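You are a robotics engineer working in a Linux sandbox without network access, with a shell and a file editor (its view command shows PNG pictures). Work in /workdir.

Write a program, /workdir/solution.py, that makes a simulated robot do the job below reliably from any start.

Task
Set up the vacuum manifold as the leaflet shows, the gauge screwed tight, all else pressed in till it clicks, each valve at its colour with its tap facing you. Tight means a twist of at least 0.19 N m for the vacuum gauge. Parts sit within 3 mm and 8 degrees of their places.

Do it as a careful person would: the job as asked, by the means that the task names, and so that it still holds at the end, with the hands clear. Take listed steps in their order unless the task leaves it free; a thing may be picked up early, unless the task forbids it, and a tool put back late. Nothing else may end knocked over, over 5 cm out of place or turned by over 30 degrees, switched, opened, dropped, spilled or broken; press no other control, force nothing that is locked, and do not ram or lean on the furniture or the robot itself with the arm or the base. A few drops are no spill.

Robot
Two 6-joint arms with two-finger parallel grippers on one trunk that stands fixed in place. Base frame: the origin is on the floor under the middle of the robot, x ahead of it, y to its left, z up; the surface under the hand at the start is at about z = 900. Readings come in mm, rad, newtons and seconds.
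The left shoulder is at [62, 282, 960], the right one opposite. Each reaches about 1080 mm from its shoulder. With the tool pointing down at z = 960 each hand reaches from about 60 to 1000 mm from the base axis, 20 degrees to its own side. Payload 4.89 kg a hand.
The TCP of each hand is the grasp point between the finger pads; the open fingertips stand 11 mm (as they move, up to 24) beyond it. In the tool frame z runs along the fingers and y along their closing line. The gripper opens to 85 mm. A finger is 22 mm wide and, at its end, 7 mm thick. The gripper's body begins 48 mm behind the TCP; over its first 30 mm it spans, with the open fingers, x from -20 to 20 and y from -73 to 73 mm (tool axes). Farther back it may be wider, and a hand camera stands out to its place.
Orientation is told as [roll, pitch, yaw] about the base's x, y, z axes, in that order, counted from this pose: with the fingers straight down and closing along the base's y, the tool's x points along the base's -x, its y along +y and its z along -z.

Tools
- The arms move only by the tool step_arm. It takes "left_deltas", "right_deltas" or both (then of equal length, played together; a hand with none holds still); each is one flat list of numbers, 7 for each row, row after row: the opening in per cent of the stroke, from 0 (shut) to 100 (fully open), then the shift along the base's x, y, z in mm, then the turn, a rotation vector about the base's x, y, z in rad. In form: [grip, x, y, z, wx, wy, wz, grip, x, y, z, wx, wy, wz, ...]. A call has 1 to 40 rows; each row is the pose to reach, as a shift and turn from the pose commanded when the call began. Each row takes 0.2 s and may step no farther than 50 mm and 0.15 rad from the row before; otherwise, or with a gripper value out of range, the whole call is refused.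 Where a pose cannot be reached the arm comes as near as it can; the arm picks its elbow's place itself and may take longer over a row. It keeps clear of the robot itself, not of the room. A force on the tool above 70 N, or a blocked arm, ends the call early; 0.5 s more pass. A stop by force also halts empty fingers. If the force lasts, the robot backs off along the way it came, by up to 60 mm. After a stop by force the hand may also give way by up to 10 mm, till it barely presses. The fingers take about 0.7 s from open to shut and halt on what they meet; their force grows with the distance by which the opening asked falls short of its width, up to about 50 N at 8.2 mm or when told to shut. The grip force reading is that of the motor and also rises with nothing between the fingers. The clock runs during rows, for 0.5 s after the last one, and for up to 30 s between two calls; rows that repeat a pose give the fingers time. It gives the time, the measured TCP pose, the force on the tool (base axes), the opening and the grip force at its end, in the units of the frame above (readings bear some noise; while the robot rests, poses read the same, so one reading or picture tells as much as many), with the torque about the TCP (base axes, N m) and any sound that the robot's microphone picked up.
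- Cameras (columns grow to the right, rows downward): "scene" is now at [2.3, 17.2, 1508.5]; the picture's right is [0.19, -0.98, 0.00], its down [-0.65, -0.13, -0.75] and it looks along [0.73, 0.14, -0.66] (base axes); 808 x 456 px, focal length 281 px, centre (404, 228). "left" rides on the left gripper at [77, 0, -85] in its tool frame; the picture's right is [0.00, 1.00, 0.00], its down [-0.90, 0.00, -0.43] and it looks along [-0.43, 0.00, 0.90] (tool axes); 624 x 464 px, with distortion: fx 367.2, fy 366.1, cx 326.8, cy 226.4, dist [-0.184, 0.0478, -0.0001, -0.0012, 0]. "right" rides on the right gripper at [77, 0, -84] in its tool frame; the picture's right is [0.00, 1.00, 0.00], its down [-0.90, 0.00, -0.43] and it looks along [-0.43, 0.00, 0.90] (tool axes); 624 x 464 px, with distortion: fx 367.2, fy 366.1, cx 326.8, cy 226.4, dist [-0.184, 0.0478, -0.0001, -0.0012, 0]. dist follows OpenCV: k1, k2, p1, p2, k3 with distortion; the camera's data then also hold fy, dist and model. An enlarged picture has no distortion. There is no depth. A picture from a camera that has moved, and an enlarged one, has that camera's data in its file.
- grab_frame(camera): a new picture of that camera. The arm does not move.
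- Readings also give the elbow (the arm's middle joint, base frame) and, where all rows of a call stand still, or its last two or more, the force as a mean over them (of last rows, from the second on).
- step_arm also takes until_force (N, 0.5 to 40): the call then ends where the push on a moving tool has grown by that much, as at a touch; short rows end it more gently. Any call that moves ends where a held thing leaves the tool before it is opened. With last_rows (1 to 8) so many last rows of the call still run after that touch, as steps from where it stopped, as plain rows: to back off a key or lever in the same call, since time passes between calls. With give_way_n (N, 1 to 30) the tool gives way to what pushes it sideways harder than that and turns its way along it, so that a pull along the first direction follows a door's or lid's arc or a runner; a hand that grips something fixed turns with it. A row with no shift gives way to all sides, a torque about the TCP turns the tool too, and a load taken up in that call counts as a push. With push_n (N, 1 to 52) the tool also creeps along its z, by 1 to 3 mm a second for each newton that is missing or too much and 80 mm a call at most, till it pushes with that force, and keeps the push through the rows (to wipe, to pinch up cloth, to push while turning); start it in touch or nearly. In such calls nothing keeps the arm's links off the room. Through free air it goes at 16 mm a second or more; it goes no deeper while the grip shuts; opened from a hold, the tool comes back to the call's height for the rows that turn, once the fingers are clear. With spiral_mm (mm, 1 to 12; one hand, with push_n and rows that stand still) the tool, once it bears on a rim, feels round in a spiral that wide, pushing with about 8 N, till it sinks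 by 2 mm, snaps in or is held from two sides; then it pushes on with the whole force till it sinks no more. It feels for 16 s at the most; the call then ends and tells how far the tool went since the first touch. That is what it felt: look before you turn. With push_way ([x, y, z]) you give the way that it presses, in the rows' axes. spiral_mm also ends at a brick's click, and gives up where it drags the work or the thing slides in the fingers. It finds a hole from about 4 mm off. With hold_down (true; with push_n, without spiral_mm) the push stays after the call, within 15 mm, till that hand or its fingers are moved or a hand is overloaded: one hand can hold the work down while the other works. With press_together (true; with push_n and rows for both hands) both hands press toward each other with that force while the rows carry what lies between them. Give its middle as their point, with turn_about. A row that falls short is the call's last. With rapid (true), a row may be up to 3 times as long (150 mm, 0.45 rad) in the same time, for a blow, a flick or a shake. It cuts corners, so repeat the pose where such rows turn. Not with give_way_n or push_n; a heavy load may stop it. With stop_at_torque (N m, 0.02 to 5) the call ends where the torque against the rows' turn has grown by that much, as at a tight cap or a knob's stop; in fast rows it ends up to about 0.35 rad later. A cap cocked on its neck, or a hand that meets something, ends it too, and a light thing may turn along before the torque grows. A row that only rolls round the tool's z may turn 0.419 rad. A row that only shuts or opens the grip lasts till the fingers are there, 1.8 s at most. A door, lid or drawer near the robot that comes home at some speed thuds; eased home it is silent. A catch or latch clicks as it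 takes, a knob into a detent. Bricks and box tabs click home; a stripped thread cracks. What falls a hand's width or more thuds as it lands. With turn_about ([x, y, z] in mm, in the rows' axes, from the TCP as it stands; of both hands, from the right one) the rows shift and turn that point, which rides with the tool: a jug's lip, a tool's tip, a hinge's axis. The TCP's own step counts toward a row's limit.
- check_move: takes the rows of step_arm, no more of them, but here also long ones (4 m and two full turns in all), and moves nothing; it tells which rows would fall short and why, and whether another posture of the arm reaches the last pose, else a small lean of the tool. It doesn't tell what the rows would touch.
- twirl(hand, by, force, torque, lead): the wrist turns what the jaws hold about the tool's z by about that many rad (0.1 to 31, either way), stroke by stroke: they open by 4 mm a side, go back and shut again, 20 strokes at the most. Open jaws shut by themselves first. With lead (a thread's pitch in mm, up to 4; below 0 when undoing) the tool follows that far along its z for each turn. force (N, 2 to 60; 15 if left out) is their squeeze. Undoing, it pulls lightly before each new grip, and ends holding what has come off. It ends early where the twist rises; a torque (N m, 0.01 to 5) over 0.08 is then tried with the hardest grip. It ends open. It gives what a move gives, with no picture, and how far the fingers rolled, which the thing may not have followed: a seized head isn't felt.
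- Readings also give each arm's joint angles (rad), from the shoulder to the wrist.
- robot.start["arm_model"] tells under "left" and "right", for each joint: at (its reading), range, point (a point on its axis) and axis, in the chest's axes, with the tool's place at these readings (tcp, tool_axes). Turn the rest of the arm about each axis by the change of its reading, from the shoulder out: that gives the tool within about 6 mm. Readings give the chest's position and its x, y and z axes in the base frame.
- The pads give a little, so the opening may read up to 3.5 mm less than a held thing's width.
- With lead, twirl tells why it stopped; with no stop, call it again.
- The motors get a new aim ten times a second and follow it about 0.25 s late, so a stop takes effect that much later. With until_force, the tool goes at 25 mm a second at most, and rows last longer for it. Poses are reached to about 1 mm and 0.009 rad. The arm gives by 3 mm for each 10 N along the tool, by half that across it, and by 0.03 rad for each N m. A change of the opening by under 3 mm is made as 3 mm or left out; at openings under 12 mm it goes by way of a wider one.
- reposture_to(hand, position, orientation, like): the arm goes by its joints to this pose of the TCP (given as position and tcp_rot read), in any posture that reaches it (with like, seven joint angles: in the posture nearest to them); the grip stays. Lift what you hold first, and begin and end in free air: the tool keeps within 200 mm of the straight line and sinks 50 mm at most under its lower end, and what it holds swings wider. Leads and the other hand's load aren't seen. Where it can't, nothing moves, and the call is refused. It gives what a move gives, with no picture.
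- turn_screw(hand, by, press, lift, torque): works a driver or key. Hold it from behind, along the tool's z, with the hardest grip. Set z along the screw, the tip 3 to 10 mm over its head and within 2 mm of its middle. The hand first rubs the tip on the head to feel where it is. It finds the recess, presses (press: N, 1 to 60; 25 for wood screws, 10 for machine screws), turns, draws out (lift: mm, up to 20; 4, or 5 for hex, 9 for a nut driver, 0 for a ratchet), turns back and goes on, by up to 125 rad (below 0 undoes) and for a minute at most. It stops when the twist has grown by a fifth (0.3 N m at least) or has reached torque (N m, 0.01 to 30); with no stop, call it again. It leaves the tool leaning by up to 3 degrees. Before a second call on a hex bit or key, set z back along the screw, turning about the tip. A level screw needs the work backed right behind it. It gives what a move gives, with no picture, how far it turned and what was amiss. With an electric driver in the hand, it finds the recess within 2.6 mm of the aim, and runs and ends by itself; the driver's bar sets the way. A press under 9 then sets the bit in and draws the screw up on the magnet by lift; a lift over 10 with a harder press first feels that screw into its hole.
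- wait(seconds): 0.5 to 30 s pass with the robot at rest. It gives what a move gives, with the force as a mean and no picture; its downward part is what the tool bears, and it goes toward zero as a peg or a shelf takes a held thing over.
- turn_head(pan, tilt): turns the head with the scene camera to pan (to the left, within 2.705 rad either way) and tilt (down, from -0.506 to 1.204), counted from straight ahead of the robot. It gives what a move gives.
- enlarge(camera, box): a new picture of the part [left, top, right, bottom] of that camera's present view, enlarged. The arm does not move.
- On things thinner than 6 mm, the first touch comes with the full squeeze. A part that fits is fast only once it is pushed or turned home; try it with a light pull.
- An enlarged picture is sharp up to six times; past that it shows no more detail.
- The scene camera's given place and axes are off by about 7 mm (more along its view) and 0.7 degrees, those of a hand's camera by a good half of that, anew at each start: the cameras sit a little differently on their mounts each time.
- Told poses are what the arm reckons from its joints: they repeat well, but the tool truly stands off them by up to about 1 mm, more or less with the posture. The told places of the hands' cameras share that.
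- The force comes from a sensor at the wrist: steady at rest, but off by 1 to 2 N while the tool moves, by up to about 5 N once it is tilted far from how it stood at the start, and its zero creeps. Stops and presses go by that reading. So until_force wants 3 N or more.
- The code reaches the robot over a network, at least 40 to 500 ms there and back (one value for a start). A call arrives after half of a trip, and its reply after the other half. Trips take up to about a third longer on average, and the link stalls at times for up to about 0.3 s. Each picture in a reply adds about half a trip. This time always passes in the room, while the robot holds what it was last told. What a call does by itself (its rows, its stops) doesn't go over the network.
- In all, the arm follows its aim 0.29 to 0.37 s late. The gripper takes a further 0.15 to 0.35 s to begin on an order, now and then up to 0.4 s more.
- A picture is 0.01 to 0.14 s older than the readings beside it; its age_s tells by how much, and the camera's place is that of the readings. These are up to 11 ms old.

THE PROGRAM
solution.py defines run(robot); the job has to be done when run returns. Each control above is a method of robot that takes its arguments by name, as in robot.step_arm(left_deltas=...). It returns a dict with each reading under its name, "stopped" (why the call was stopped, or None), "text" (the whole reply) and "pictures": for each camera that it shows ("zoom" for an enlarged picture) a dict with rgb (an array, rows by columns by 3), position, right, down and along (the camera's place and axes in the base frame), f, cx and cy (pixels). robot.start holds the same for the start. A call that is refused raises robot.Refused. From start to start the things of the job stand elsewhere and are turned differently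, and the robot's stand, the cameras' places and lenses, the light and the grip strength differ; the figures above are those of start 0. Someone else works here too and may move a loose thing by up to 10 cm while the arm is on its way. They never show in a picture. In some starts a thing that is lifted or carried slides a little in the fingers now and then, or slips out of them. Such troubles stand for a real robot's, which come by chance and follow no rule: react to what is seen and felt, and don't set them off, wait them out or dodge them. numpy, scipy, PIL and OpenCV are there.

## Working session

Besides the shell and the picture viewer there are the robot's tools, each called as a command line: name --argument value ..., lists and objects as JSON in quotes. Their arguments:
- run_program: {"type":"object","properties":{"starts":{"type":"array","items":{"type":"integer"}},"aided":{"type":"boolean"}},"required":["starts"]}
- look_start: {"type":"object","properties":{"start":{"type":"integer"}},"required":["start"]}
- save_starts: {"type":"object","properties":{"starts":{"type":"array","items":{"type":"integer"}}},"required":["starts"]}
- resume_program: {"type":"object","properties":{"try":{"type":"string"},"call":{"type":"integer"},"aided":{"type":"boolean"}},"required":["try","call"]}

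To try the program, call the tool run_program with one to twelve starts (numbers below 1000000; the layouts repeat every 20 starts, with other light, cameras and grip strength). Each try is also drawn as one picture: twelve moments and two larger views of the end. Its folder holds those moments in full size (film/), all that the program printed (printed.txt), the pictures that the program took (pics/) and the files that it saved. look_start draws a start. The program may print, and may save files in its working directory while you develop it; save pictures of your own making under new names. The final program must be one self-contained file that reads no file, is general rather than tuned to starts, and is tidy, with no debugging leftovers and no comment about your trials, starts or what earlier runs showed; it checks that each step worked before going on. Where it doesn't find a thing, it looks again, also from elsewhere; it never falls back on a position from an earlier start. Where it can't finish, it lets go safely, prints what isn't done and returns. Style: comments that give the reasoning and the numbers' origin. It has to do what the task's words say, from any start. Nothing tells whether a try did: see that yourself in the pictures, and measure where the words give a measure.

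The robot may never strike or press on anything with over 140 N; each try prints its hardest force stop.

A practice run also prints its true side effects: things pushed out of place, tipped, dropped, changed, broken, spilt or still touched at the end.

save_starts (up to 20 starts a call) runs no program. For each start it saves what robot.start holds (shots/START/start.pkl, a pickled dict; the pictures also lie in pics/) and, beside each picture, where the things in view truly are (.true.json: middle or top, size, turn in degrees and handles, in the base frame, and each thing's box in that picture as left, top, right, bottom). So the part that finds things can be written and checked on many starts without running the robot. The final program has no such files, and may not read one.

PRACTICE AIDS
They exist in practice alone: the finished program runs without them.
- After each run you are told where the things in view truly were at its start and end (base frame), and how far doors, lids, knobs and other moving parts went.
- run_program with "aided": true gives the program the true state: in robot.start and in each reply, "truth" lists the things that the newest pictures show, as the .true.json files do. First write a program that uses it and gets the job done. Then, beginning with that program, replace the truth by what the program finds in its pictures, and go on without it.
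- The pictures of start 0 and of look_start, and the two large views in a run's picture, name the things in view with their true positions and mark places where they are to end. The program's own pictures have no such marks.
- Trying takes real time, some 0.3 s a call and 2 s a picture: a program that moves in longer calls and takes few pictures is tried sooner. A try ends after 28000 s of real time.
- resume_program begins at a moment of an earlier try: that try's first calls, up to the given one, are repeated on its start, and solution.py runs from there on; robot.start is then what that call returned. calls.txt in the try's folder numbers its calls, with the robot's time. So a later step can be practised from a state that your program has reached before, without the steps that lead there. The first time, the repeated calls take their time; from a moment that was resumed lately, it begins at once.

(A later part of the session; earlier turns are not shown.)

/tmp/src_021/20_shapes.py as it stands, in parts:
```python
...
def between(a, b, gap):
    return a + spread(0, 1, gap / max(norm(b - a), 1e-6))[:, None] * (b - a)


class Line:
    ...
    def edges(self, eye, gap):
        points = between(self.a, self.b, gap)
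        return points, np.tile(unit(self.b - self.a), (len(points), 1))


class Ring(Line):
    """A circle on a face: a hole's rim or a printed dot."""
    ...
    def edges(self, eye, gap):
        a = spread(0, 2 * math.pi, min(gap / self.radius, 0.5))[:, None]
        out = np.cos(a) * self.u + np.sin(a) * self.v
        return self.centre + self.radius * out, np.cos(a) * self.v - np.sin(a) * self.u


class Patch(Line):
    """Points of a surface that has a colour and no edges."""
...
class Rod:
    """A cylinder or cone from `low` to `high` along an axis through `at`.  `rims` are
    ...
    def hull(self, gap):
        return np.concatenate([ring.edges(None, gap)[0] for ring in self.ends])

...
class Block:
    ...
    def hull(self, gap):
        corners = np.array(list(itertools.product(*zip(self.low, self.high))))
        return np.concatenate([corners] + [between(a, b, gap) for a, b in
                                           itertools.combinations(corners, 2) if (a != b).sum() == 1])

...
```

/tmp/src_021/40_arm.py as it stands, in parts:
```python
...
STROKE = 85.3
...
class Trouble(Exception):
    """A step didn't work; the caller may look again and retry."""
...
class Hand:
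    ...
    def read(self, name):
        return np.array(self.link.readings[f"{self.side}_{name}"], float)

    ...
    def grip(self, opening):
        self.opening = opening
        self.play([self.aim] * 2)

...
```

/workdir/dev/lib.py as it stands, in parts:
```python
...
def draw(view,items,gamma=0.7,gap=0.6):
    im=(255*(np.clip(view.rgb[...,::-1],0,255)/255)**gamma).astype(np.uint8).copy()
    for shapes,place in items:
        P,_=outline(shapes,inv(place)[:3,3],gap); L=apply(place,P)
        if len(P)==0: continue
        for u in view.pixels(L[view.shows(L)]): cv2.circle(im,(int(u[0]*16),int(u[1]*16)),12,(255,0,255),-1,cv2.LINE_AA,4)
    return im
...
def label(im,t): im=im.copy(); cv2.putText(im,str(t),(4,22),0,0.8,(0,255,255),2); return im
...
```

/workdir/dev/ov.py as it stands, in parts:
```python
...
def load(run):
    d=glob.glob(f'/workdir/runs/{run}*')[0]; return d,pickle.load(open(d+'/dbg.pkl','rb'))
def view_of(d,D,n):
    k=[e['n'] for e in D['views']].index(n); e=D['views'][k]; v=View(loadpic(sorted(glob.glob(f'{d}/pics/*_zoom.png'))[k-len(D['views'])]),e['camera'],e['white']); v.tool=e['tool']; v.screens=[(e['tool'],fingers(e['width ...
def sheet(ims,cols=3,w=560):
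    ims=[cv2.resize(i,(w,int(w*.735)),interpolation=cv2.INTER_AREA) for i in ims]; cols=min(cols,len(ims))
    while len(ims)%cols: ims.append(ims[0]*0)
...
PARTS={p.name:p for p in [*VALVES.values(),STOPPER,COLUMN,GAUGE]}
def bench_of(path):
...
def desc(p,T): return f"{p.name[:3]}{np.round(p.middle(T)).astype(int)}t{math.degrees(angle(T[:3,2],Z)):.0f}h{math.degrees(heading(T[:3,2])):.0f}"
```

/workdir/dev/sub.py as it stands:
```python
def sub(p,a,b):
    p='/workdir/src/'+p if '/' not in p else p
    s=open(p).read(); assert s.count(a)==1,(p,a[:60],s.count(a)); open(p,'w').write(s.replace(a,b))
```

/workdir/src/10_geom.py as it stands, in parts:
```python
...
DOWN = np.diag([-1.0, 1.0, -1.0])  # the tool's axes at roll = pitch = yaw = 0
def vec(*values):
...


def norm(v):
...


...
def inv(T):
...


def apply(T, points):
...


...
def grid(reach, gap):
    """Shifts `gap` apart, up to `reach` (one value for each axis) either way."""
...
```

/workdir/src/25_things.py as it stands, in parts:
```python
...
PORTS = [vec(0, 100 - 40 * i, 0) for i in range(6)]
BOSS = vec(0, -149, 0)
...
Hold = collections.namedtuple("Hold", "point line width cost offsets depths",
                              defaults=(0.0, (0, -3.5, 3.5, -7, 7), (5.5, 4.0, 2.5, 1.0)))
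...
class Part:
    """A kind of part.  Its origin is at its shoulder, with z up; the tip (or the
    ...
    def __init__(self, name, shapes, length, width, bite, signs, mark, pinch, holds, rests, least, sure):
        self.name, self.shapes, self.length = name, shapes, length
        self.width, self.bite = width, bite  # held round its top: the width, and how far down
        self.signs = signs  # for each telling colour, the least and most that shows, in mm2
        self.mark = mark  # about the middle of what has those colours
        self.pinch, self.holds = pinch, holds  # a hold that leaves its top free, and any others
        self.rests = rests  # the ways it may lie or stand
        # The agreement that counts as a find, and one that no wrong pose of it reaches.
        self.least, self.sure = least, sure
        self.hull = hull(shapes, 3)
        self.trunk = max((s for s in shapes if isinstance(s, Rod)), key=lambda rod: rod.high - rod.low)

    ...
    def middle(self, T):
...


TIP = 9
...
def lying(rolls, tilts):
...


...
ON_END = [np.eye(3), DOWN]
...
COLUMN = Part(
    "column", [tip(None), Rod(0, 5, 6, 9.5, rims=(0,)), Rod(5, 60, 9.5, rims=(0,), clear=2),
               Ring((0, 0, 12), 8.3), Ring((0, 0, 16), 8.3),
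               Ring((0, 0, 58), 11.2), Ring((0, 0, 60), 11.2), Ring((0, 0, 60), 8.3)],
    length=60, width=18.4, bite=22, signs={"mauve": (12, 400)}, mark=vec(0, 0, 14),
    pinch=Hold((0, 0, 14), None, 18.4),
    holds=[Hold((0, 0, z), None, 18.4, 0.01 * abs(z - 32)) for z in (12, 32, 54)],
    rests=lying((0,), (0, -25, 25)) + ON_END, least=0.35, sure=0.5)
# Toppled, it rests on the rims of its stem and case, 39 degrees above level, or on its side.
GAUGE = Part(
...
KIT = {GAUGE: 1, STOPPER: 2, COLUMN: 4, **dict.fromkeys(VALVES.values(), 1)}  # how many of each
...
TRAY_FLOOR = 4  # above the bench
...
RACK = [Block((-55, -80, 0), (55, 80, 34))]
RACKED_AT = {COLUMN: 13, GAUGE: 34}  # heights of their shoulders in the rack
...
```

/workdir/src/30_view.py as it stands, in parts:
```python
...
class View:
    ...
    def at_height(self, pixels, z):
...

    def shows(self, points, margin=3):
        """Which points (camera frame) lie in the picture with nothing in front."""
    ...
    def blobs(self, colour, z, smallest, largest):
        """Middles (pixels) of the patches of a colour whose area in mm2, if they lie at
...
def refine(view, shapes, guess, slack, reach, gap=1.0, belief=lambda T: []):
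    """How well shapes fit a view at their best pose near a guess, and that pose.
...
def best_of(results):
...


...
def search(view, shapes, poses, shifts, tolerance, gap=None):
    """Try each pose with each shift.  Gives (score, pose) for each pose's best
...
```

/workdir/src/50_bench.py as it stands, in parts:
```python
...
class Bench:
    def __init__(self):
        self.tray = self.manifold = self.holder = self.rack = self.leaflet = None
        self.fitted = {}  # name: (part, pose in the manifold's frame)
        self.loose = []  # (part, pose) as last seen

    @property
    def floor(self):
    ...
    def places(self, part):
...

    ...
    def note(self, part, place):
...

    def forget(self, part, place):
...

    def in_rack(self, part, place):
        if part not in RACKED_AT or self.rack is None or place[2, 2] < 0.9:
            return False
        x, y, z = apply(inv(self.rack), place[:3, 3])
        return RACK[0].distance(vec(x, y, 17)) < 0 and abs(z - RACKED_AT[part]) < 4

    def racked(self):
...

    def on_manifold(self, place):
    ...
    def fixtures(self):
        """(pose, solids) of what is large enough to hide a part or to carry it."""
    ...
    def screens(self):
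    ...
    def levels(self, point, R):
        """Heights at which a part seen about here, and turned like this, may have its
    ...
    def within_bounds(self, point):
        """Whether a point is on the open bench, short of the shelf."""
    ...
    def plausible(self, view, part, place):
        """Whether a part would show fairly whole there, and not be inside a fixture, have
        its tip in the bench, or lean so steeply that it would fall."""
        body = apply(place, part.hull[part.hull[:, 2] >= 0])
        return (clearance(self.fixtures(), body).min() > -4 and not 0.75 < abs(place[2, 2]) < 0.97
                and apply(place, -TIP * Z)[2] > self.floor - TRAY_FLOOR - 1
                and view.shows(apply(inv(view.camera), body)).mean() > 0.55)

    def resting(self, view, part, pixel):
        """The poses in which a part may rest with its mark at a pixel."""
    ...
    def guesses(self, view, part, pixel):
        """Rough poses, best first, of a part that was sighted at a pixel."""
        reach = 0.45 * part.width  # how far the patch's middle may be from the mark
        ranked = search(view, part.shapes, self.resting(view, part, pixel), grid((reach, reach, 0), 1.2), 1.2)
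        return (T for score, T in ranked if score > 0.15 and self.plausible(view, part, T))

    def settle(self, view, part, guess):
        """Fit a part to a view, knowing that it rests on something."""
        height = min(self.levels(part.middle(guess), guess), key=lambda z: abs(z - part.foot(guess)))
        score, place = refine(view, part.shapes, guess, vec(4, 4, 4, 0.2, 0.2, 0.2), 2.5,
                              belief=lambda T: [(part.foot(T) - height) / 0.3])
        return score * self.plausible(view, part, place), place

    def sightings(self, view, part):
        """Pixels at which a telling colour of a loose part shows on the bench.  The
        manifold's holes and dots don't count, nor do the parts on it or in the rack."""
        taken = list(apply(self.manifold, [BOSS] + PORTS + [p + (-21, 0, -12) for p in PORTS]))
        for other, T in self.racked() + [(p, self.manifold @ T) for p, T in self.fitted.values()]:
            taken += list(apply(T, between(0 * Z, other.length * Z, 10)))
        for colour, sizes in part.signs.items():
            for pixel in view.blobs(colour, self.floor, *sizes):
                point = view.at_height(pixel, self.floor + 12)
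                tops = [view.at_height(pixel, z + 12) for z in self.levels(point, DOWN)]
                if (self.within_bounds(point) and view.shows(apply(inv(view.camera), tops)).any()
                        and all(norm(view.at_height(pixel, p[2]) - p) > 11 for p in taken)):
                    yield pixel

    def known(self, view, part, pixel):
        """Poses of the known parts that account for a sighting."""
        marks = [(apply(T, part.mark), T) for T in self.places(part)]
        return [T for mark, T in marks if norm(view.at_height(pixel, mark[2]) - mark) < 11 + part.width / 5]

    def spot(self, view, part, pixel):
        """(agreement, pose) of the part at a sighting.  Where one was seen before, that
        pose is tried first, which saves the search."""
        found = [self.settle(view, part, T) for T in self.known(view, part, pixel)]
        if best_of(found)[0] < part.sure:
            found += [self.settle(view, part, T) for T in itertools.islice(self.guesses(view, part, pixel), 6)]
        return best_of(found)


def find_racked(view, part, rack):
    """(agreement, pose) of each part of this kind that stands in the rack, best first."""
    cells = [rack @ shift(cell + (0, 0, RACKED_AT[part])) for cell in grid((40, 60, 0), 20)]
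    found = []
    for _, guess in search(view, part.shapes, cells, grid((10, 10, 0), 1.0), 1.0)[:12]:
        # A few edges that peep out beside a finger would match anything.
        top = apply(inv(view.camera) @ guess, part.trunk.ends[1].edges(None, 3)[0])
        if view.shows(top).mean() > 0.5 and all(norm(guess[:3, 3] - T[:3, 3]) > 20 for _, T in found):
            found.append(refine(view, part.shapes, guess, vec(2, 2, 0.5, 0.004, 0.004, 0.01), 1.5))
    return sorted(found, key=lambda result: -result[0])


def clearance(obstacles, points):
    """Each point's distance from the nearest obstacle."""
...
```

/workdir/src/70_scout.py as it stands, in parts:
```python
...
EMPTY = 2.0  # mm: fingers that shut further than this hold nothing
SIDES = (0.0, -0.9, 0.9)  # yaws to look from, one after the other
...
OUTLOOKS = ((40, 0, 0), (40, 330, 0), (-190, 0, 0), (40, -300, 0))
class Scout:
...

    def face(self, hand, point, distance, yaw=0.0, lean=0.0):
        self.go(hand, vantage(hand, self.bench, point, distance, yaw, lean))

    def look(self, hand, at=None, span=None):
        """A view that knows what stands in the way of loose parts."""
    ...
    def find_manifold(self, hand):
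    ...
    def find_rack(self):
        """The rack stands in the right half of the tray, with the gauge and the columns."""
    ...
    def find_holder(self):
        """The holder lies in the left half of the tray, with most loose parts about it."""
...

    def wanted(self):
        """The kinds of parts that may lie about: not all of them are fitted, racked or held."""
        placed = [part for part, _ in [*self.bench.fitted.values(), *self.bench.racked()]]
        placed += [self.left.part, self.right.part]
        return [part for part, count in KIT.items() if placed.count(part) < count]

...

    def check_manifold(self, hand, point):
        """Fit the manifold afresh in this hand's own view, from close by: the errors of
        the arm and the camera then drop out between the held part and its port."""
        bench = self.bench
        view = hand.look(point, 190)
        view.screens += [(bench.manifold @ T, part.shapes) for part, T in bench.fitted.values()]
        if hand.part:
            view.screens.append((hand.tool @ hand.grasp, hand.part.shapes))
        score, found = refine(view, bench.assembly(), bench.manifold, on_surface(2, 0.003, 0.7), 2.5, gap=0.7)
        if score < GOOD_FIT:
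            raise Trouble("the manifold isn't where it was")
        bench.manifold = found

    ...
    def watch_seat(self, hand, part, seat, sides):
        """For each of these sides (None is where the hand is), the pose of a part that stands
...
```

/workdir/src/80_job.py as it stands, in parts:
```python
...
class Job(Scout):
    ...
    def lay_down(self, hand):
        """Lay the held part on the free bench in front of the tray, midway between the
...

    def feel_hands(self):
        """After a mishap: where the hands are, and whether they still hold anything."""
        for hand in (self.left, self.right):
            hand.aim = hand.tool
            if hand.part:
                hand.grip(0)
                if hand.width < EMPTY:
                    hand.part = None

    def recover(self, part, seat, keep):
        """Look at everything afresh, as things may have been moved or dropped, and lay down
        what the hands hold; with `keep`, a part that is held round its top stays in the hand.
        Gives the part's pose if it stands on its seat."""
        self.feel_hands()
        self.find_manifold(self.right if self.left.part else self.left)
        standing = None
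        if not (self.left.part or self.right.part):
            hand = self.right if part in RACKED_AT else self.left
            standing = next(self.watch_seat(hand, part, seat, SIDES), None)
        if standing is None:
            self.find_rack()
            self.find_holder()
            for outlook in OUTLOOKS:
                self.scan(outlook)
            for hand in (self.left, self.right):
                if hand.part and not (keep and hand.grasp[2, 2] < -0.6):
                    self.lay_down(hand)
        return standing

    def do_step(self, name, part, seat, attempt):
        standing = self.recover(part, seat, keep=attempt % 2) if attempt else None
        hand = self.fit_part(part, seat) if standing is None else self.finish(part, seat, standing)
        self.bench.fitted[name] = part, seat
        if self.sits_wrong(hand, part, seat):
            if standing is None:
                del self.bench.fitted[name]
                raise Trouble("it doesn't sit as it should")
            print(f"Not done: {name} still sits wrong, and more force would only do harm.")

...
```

View /workdir/v/a.png

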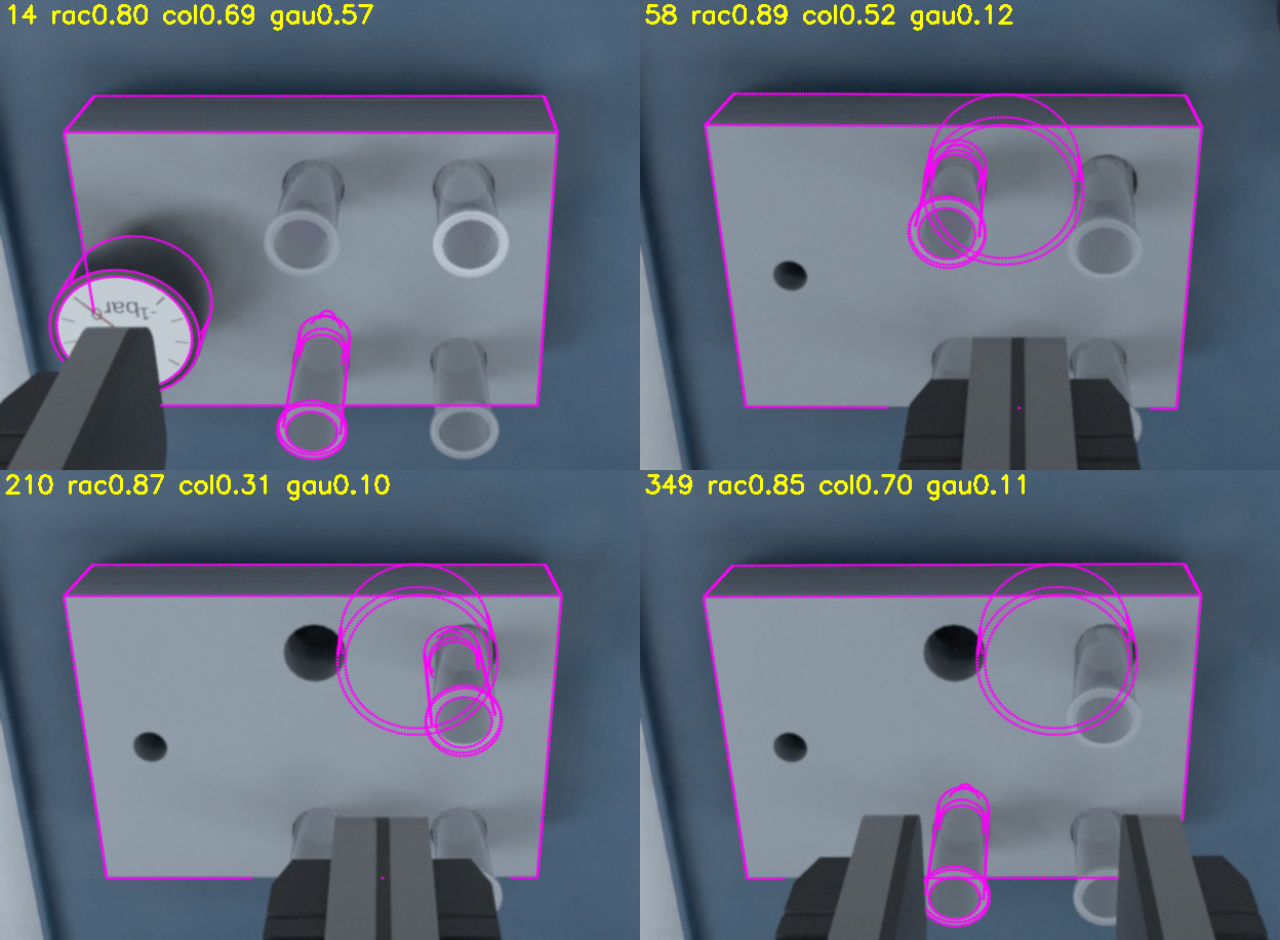

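```bash
cd /workdir && cat >> dev/sub.py <<'EOF'
def cut(p,a,b,new):
    p='/workdir/src/'+p; s=open(p).read(); i=s.index(a); j=s.index(b,i) if b else len(s); open(p,'w').write(s[:i]+new+s[j:])
T='25_things.py'; B='50_bench.py'; V='30_view.py'; S='70_scout.py'; J='80_job.py'; A='40_arm.py'; P='60_plan.py'
EOF
cat > /tmp/e.py <<'EOF'
exec(open('/workdir/dev/sub.py').read())
cut(T,'# Toppled, it rests','KIT =','''# Toppled, it rests on the rims of its thread and case, 41 degrees above level, or on its side.
GAUGE = Part(
    "gauge", [Rod(-TIP, 0, 4.85, rims=(0,)), Rod(0, 11.8, 8.5, rims=(0,)), Rod(11.8, 33.6, 23.5, clear=1.5),
              Ring((0, 0, 33.8), 21.2, "white"), Patch(Ring((0, 0, 11.8), 18).edges(None, 8)[0], "dark"),
              Patch(Ring((0, 0, 23), 22.3).edges(None, 8)[0], "dark")],
    length=34, width=47.6, bite=18, signs={"white": (800, 2600), "black": (350, 4000)}, mark=vec(0, 0, 23),
    pinch=Hold((0, 0, -2), None, 18, 0.0, (0,)), holds=[Hold((0, 0, 24), None, 47.6)],
    rests=lying((15,), (0, 41)) + ON_END, least=0.42, sure=0.6)
''')
sub(T,'rests=lying((0,), (0, -25, 25)) + ON_END','rests=lying((0,), (0, -25, 25, 45, 65)) + ON_END')
sub(B,'''        """Whether a part would show fairly whole there, and not be inside a fixture, have
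        its tip in the bench, or lean so steeply that it would fall."""
        body = apply(place, part.hull[part.hull[:, 2] >= 0])
        return (clearance(self.fixtures(), body).min() > -4 and not 0.75 < abs(place[2, 2]) < 0.97
                and apply(place, -TIP * Z)[2] > self.floor - TRAY_FLOOR - 1
''','''        """Whether a part would show fairly whole there, and not be inside a fixture, have
        its tip in the bench, or lean steeply with no fixture to lean on."""
        body = apply(place, part.hull[part.hull[:, 2] >= 0])
        room = clearance(self.fixtures(), body).min()
        steep = (0.75 if part is GAUGE else 0.55) < abs(place[2, 2]) < 0.97
        return (room > -4 and (room < 5 or not steep)
                and apply(place, -TIP * Z)[2] > self.floor - TRAY_FLOOR - 1
''')
sub(B,'''        reach = 0.45 * part.width  # how far the patch's middle may be from the mark
        ranked = search(view, part.shapes, self.resting(view, part, pixel), grid((reach, reach, 0), 1.2), 1.2)
''','''        gap = 0.087 * part.width ** 0.7 * 14 ** 0.3
        ranked = search(view, part.shapes, self.resting(view, part, pixel),
                        grid((0.45 * part.width, 0.45 * part.width, 0), part.grain), part.grain)
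'''.replace("        gap = 0.087 * part.width ** 0.7 * 14 ** 0.3\n","        # The patch's middle may be nearly half the part's width from its mark.\n"))
sub(B,'vec(4, 4, 4, 0.2, 0.2, 0.2), 2.5,','vec(4, 4, 4, 0.2, 0.2, 0.2), 2.1 * part.grain,')
sub(T,'''        self.hull = hull(shapes, 3)
''','''        self.grain = max(1.2, width / 20)  # mm between the poses that a search tries
        self.hull = hull(shapes, 3)
''')
cut(B,'    def sightings(self','    def known(self','''    def sightings(self, view, part):
        """Pixels at which a telling colour of a loose part shows on the bench.  The
        manifold's holes and dots don't count, nor do the parts on it or in the rack."""
        taken = list(apply(self.manifold, [BOSS] + PORTS + [p + (-21, 0, -12) for p in PORTS]))
        for other, T in self.racked() + [(p, self.manifold @ T) for p, T in self.fitted.values()]:
            taken += list(apply(T, between(0 * Z, other.length * Z, 10)))
        if part in RACKED_AT:  # their colours are also found on the other parts
            taken += [apply(T, other.mark) for other, T in self.loose if other is not part]
        for colour, sizes in part.signs.items():
            for pixel in view.blobs(colour, self.floor, *sizes):
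                point = view.at_height(pixel, self.floor + 12)
                tops = [view.at_height(pixel, z + 12) for z in self.levels(point, DOWN)]
                if (self.within_bounds(point) and view.shows(apply(inv(view.camera), tops)).any()
                        and all(norm(view.at_height(pixel, p[2]) - p) > 11 for p in taken)):
                    yield pixel

''')
sub(B,'''vec(2, 2, 0.5, 0.004, 0.004, 0.01), 1.5))''','''vec(2, 2, 0.5, 0.02, 0.02, 0.01), 3))''')
sub(B,'''        self.loose = []  # (part, pose) as last seen
''','''        self.loose = []  # (part, pose) as last seen
        self.phantoms = []  # (part, pose) of finds that a closer look didn't bear out
''')
sub(B,'''    def in_rack(self''','''    def believes(self, part, place, score):
        """Whether a fit is good enough; where one proved false before, it has to be sure."""
        doubted = any(p is part and norm(p.middle(T) - p.middle(place)) < 8 and T[:3, 2] @ place[:3, 2] > 0.9
                      for p, T in self.phantoms)
        return score > (part.sure if doubted else part.least)

    def in_rack(self''')

sub(S,'''    def face(self, hand, point, distance, yaw=0.0, lean=0.0):
''','''    def face(self, hand, point, distance, yaw=0.0, lean=0.0):
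        if not hand.part:
            hand.opening = STROKE  # open fingers hide the least
''')
cut(S,'    def wanted(self):','    def check_manifold(','''    def unplaced(self, part):
        """How many parts of this kind are neither fitted nor held."""
        placed = [p for p, _ in self.bench.fitted.values()] + [self.left.part, self.right.part]
        return KIT[part] - placed.count(part)

    def wanted(self, sought):
        """The kinds of parts to look out for.  The gauge and the columns are hard to tell
        from other things, and are only looked for by name."""
        return [part for part in KIT if self.unplaced(part) and (part is sought or part not in RACKED_AT)]

    def survey(self, hand, wide, sought=None):
        """Enlarge each patch of a telling colour that no known part accounts for."""
        bench, enlarged = self.bench, []
        for part in self.wanted(sought):
            for pixel in bench.sightings(wide, part):
                point = wide.at_height(pixel, bench.floor + 12)
                if not bench.known(wide, part, pixel) and all(norm(point - p) > 15 for p in enlarged):
                    self.inspect(hand, point, part)
                    enlarged.append(point)

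    def inspect(self, hand, point, sought):
        """Bring up to date what is known of the parts in a close-up about a point."""
        bench = self.bench
        view = self.look(hand, point, 160 if sought in RACKED_AT else 120)
        kinds = self.wanted(sought)
        expected = [(part, T) for part, T in bench.loose if part in kinds and bench.plausible(view, part, T)]
        found = [(*bench.settle(view, part, T), part) for part, T in expected]
        for part, T in expected:
            bench.forget(part, T)
        for score, place, part in found:
            if score > part.sure:
                bench.note(part, place)
        found += [(*bench.spot(view, part, pixel), part) for part in kinds
                  for pixel in bench.sightings(view, part) if not bench.known(view, part, pixel)]
        for score, place, part in sorted(found, key=lambda entry: entry[0]):
            if score and bench.believes(part, place, score):
                bench.note(part, place)

    def hunt(self, part, count, outlooks, yaws=(0.0,)):
        """Look over the bench till so many loose parts of this kind are known."""
        bench = self.bench
        for yaw, outlook in itertools.product(yaws, outlooks):
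            hand = self.left if outlook[1] >= 0 else self.right
            if len(bench.places(part)) < count:
                with contextlib.suppress(Trouble):  # there are other places to look from
                    self.face(hand, apply(bench.tray, outlook), 330, yaw)
                    self.survey(hand, self.look(hand), part)

    def seek(self, part):
        """The places of the loose parts of this kind.  If none is known, look all over the
        bench, then from other sides, for what hides behind the holder or the manifold."""
        if part in RACKED_AT and not self.bench.places(part):
            self.find_rack()
        self.hunt(part, 1, OUTLOOKS, (0.0, -1.4, 1.4))
        if not self.bench.places(part):
            raise Trouble(f"no {part.name} was found")
        return self.bench.places(part)

    def find_again(self, hand, part, place):
        """Look at a loose part from close by; it may have been moved."""
        bench = self.bench
        if bench.in_rack(part, place) or bench.on_manifold(place):
            view = self.look(hand, apply(place, (0, 0, part.length)), 110)
            score, found = refine(view, part.shapes, place, vec(3, 3, 0.7, 0.01, 0.01, 0.05), 3)
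            bench.forget(part, place)
            if score > part.least:
                bench.note(part, found)
        else:
            self.inspect(hand, part.middle(place), part)
        for found in bench.places(part):
            if norm(part.middle(found) - part.middle(place)) < 25:
                return found
        bench.phantoms.append((part, place))
        raise Trouble(f"the {part.name} isn't where it was")

''')
cut(B,'    def spot(self','def find_racked','''    def spot(self, view, part, pixel):
        """(agreement, pose) of the part at a sighting."""
        return best_of(self.settle(view, part, T) for T in itertools.islice(self.guesses(view, part, pixel), 6))


''')
cut(J,'    def feel_hands(self):','    def do_step(','''    def feel_hands(self):
        """After a mishap: where the hands are, and whether they still hold anything."""
        for hand in (self.left, self.right):
            hand.aim = hand.tool
            if hand.part:
                hand.grip(0)
                if hand.width < EMPTY:
                    hand.part = None

    def recover(self, part, seat, keep):
        """Look at everything afresh, as things may have been moved or dropped, and lay down
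        what the hands hold; with `keep`, a part that is held round its top stays in the hand.
        Gives the part's pose if it stands on its seat."""
        bench = self.bench
        self.feel_hands()
        lowest = min(self.left.aim, self.right.aim, key=lambda T: T[2, 3])  # the one that was at work
        self.find_manifold(self.right if self.left.part else self.left)
        if not (self.left.part or self.right.part):
            hand = self.right if part in RACKED_AT else self.left
            standing = next(self.watch_seat(hand, part, seat, SIDES), None)
            if standing is not None:
                return standing
        self.find_rack()
        self.find_holder()
        self.hunt(part, self.unplaced(part), [apply(inv(bench.tray), lowest[:3, 3]) * (1, 1, 0), *OUTLOOKS])
        for hand in (self.left, self.right):
            if hand.part and not (keep and hand.grasp[2, 2] < -0.6):
                self.lay_down(hand)
        return None

''')
EOF
python3 /tmp/e.py && cat > dev/t_rec.py <<'EOF'
import sys; A_=sys.argv[1:]; sys.argv=['x']
exec(open('/workdir/dev/ov.py').read())
def state(d,n):
    dumps=sorted((int(f.split('/s')[-1][:-4]),f) for f in glob.glob(d+'/s[0-9]*.pkl')); return bench_of(([f for k,f in dumps if k<=n] or [dumps[0][1]])[-1])
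ims=[]
for a in A_:
    if not a.isdigit():
        if a in PARTS: part=PARTS[a]
        else: d,D=load(a)
        continue
    n=int(a); v=view_of(d,D,n); b=state(d,n); b.loose=[(p,T) for p,T in b.loose if p is not part or b.in_rack(p,T)]; v.screens+=b.screens(); t=time.time()
    P=list(b.sightings(v,part)); R=[b.spot(v,part,p) for p in P] if v.f>400 else []
    print(n,f'{time.time()-t:.1f}s',len(P),[f'{s:.2f} '+desc(part,T) for s,T in R if s>.25] if v.f>400 else [v.at_height(p,b.floor+12)[:2].round().tolist() for p in P])
    ims.append(label(draw(v,[(part.shapes,inv(v.camera)@T) for s,T in R if s>.3],gap=1.5),n))
sheet(ims[:9],3,560)
EOF
python3 dev/t_rec.py gauge 022_start0 88 144 237 241 193 179 022_start11 113 121 185 200 91 column 022_start13 335 338 329 78 256 268; python3 - <<'EOF'
import sys; sys.argv=['x']
exec(open('/workdir/dev/ov.py').read())
d,D=load('022_start13')
for n in (14,58,210,349):
    v=view_of(d,D,n); rack=[f for f in D['fits'] if f['name']=='rack' and f['n']==n][0]['T']; v.screens.append((rack,RACK)); print(n,[f'{s:.2f}'+desc(COLUMN,T) for s,T in find_racked(v,COLUMN,rack) if s>.25])
print([e['n'] for e in D['views'] if view_of(d,D,e['n']).f<400 and 200<e['n']<340])
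EOF
```

```text
88 0.9s 2 ['0.49 gau[664 -55 922]t49h161']
144 2.2s 5 ['0.70 gau[664 -55 922]t49h160', '0.74 gau[664 -55 922]t49h160']
237 0.8s 2 ['0.80 gau[433   1 918]t50h161', '0.79 gau[433   1 918]t50h161']
241 0.4s 1 ['0.33 gau[435   4 917]t49h170']
193 0.0s 0 []
179 0.3s 1 []
113 0.5s 1 ['0.42 gau[ 752 -227  961]t90h17']
121 0.6s 1 ['0.41 gau[ 752 -228  961]t90h17']
185 0.9s 2 ['0.64 gau[ 752 -228  962]t91h17']
200 0.4s 1 ['0.68 gau[531   1 924]t91h63']
91 0.4s 1 ['0.38 gau[619  66 929]t93h-0']
335 1.5s 2 ['0.32 col[ 831 -147  965]t43h-116']
338 0.6s 1 ['0.40 col[833 -64 922]t62h-121']
329 1.0s 1 ['0.35 col[ 832 -143  972]t9h-133']
78 2.8s 5 ['0.34 col[738 113 918]t73h-0', '0.28 col[729 119 938]t2h150', '0.31 col[731  93 918]t74h-91', '0.33 col[738 112 918]t73h-0']
256 3.2s 5 ['0.31 col[731  93 918]t74h-91', '0.34 col[739 119 919]t73h0', '0.28 col[728 119 938]t2h147', '0.32 col[727 127 916]t83h91']
268 0.7s 1 ['0.35 col[967 381 922]t63h-137']
14 ['0.69col[ 893 -192  942]t1h146', '0.66col[ 893 -141  942]t1h167', '0.63col[ 823 -141  942]t0h157', '0.59col[ 823 -191  942]t0h160']
58 ['0.53col[ 822 -191  942]t1h143', '0.41col[ 828 -143  942]t3h-92']
210 ['0.41col[ 829 -143  942]t3h-96']
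349 ['0.68col[ 892 -192  943]t0h143', '0.64col[ 892 -142  943]t0h142', '0.41col[ 828 -143  942]t3h-95']
[202, 209, 213, 248, 283, 298, 328]
```

```bash
cd /workdir && wc -l src/*.py dev/*.py && cat dev/build.py dev/wrap.py
```

```text
   100 src/10_geom.py
   183 src/20_shapes.py
   165 src/25_things.py
   247 src/30_view.py
   211 src/40_arm.py
   203 src/50_bench.py
   135 src/60_plan.py
   272 src/70_scout.py
   360 src/80_job.py
    47 dev/base0.py
     4 dev/build.py
    24 dev/d1.py
    19 dev/e1.py
    18 dev/e2.py
    26 dev/e3.py
    55 dev/e4.py
    32 dev/e5.py
    13 dev/e6.py
    14 dev/e7.py
    19 dev/g1.py
    24 dev/g2.py
    72 dev/lib.py
    16 dev/mc.py
    17 dev/mont.py
    25 dev/ov.py
    14 dev/plantest.py
     9 dev/pt2.py
     6 dev/sub.py
    24 dev/t_asm.py
    11 dev/t_drop.py
    15 dev/t_rec.py
    11 dev/t_spot.py
    97 dev/wrap.py
     6 dev/x1.py
    13 dev/x2.py
     5 dev/x3.py
    15 dev/x4.py
    12 dev/x5.py
    26 dev/x6.py
  2565 total
import glob,sys
# python3 dev/build.py [extra files]: src/*.py (+ extras) -> solution.py
parts=[open(f).read().strip('\n') for f in sorted(glob.glob('/workdir/src/*.py'))+sys.argv[1:]]
open('/workdir/solution.py','w').write('\n\n\n'.join(parts)+'\n')
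# ---- development wrapper (not part of the solution) ----
import pickle,time,traceback,sys
np.set_printoptions(precision=2,suppress=True,linewidth=200)
LOG=dict(views=[],fits=[]); N=[0]; DEPTH=[0]; JOB=[None]
def say(*a): print(f"{N[0]:3d} {JOB[0].link.readings['time_s']:6.1f}"+' '*DEPTH[0],*a,flush=True)
_call=Link.call
def call(self,name,**k):
    r=_call(self,name,**k); N[0]+=1
    if r.get('stopped') or 'heard' in r['text']:
        h='left' if 'left_deltas' in k or k.get('hand')=='left' else 'right'
        say('  .',name,h,(r.get('stopped') or '').replace('the force on the tool changed by as much as was asked','touch')[:75].replace('; the commanded pose is',''),[l for l in r['text'].split('\n') if 'heard' in l],r[h+'_position'],r[h+'_wrist_force'])
    return r
Link.call=call
_look=Hand.look
def look(self,at=None,span=None):
    v=_look(self,at,span); v.n=N[0]; LOG['views'].append(dict(n=v.n,side=self.side,tool=v.tool,camera=v.camera,white=v.white,width=self.width,truth=self.link.readings.get('truth'))); return v
Hand.look=look
def nameof(shapes):
    for k,p in [(p.name,p.shapes) for p in [*VALVES.values(),STOPPER,COLUMN,GAUGE]]+[('manifold',MANIFOLD),('tray',TRAY),('holder',HOLDER),('rack',RACK),('leaflet',LEAFLET)]:
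        if p is shapes or p[0] is shapes[0] and len(p)<len(shapes): return k
_refine=refine
def refine(view,shapes,guess,*a,**k):
    s,T=_refine(view,shapes,guess,*a,**k)
    who=sys._getframe(1).f_code.co_name
    LOG['fits'].append(dict(n=getattr(view,'n',0),name=nameof(shapes),score=s,T=T,guess=guess,who=who,camera=view.camera,screens=[(P,[dict(t=type(x).__name__,**x.__dict__) if isinstance(x,Block) else None for x in sh]) for P,sh in view.screens]))
    if who not in ('settle','find_racked') and not (who=='<genexpr>' and nameof(shapes) in ('tray','rack','holder','leaflet','manifold',None)):
        say('  fit',who,nameof(shapes),f'{s:.2f}',T[:3,3],'d',T[:3,3]-guess[:3,3],np.degrees(rotvec(T[:3,:3]@guess[:3,:3].T)).round(1))
    return s,T
def traced(cls,name,show=None):
    f=getattr(cls,name)
    def g(self,*a,**k):
        say(name,*[getattr(x,'side',getattr(x,'name',x if isinstance(x,(str,int)) else '')) for x in a]); DEPTH[0]+=1
        try: r=f(self,*a,**k)
        except Trouble as e:
            if not getattr(e,'said',0): say('!!',e); e.said=1
            raise
        finally: DEPTH[0]-=1
        if show: show(self,r,*a)
        return r
    setattr(cls,name,g)
def desc(p,T): return f"{p.name[:3]}{np.round(p.middle(T)).astype(int)}t{math.degrees(angle(T[:3,2],Z)):.0f}"
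for n_ in 'set_up find_rack find_holder seek take take_top finish sits_wrong lay_down hand_over fetch line_up find_manifold enter press_home screw_tight take_racked recover fit_part'.split():
    if hasattr(Job,n_): traced(Job,n_)
traced(Job,'find_leaflet',lambda s,r:say('  leaflet',None if s.bench.leaflet is None else (s.bench.leaflet[:3,3],round(math.degrees(heading(s.bench.leaflet[:3,0])),1))))
_spot=Bench.spot
def spot(self,view,part,pixel):
    s,T=_spot(self,view,part,pixel); s>0.3 and say('  spot',f'{s:.2f}',desc(part,T)); return s,T
Bench.spot=spot
_cal=Hand.calibrate
def cal(self,views,m):
    r=_cal(self,views,m); d=inv(MOUNT)@self.mount; say('  cal',f'{r[0]:.2f}',d[:3,3],np.degrees(rotvec(d[:3,:3])),r[1][:3,3]); return r
Hand.calibrate=cal
_bg=best_grasp
def best_grasp(hand,bench,part,place,c):
    t=time.process_time(); g=_bg(hand,bench,part,place,c)
    say('  grasp',hand.side,None if not g else f"c{g.cost:.2f} w{g.width} lean{math.degrees(angle(g.tool[:3,2],-Z)):.0f} yaw{math.degrees(heading(-g.tool[:3,0])):.0f} {g.tool[:3,3]}",f'{time.process_time()-t:.1f}s'); return g
_gr=Hand.grip
def gr(self,o):
    _gr(self,o); o==0 and say('  shut',self.side,self.width,self.read('gripper_force'),self.read('wrist_force'))
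Hand.grip=gr
_cl=Scout.check_load
def cl(self,hand):
    _cl(self,hand); say('  load',f'w{hand.width}',hand.grasp[:3,3],'axis',hand.grasp[:3,2],'tap',hand.grasp[:3,0])
Scout.check_load=cl
_fp=Job.do_step
def fp(self,name,part,seat,attempt):
    dump(self,f's{N[0]}.pkl'); say('STEP',name,attempt,[desc(*e) for e in self.bench.loose]); _fp(self,name,part,seat,attempt)
Job.do_step=fp
_en=Job.enter
def en(self,hand,home,*a):
    say('  home',home[:3,3]); r=_en(self,hand,home,*a); say('  entered',hand.tool[:3,3]-home[:3,3],hand.read('wrist_force')); self._home=home; return r
Job.enter=en
PARTS={p.name:p for p in [*VALVES.values(),STOPPER,COLUMN,GAUGE]}
def dump(job,name='state.pkl'):
    b=job.bench
    pickle.dump(dict(start={k:(v if k!='pictures' else {c:dict(p,rgb=np.ones(p['rgb'].shape,np.uint8)*200 if 0 else p['rgb'][::1] if c!='scene' else None) for c,p in v.items()}) for k,v in job.link.start.items() if k!='truth'},n=N[0],bench={k:getattr(b,k) for k in 'tray manifold holder rack leaflet'.split()},loose=[(p.name,T) for p,T in b.loose],fitted={k:(p.name,T) for k,(p,T) in b.fitted.items()},
        hands={h.side:dict(mount=h.mount,white=h.white,aim=h.aim,opening=h.opening,part=h.part and h.part.name,grasp=h.grasp) for h in (job.left,job.right)}),open(name,'wb'))
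def restore(robot,path):
    d=pickle.load(open(path,'rb')); now=robot.start
    class R_:
        start=d['start']
        def __getattr__(s,k): return getattr(robot,k)
    job=Job(R_()); job.link.readings.update(now); JOB[0]=job; N[0]=d['n']; job.bench.__dict__.update(d['bench'])
    job.bench.loose=[(PARTS[n],T) for n,T in d['loose']]; job.bench.fitted={k:(PARTS[n],T) for k,(n,T) in d['fitted'].items()}
    for h in (job.left,job.right): h.__dict__.update(d['hands'][h.side]); h.part=PARTS.get(h.part)
    return job
_init=Scout.__init__
def init(self,robot): _init(self,robot); JOB[0]=self
Scout.__init__=init
_run=run
def main(robot): _run(robot)
def run(robot):
    out=sys.stdout; sys.stdout=open('log.txt','w')
    try: main(robot)
    except Exception: traceback.print_exc(file=sys.stdout)
    pickle.dump(LOG,open('dbg.pkl','wb')); sys.stdout.close(); sys.stdout=out
    L=open('log.txt').read().split('\n'); print('\n'.join([l[:120] for l in L if '!!' in l or 'Error' in l or 'Not done' in l][-6:])); print('cpu',round(time.process_time()))
```

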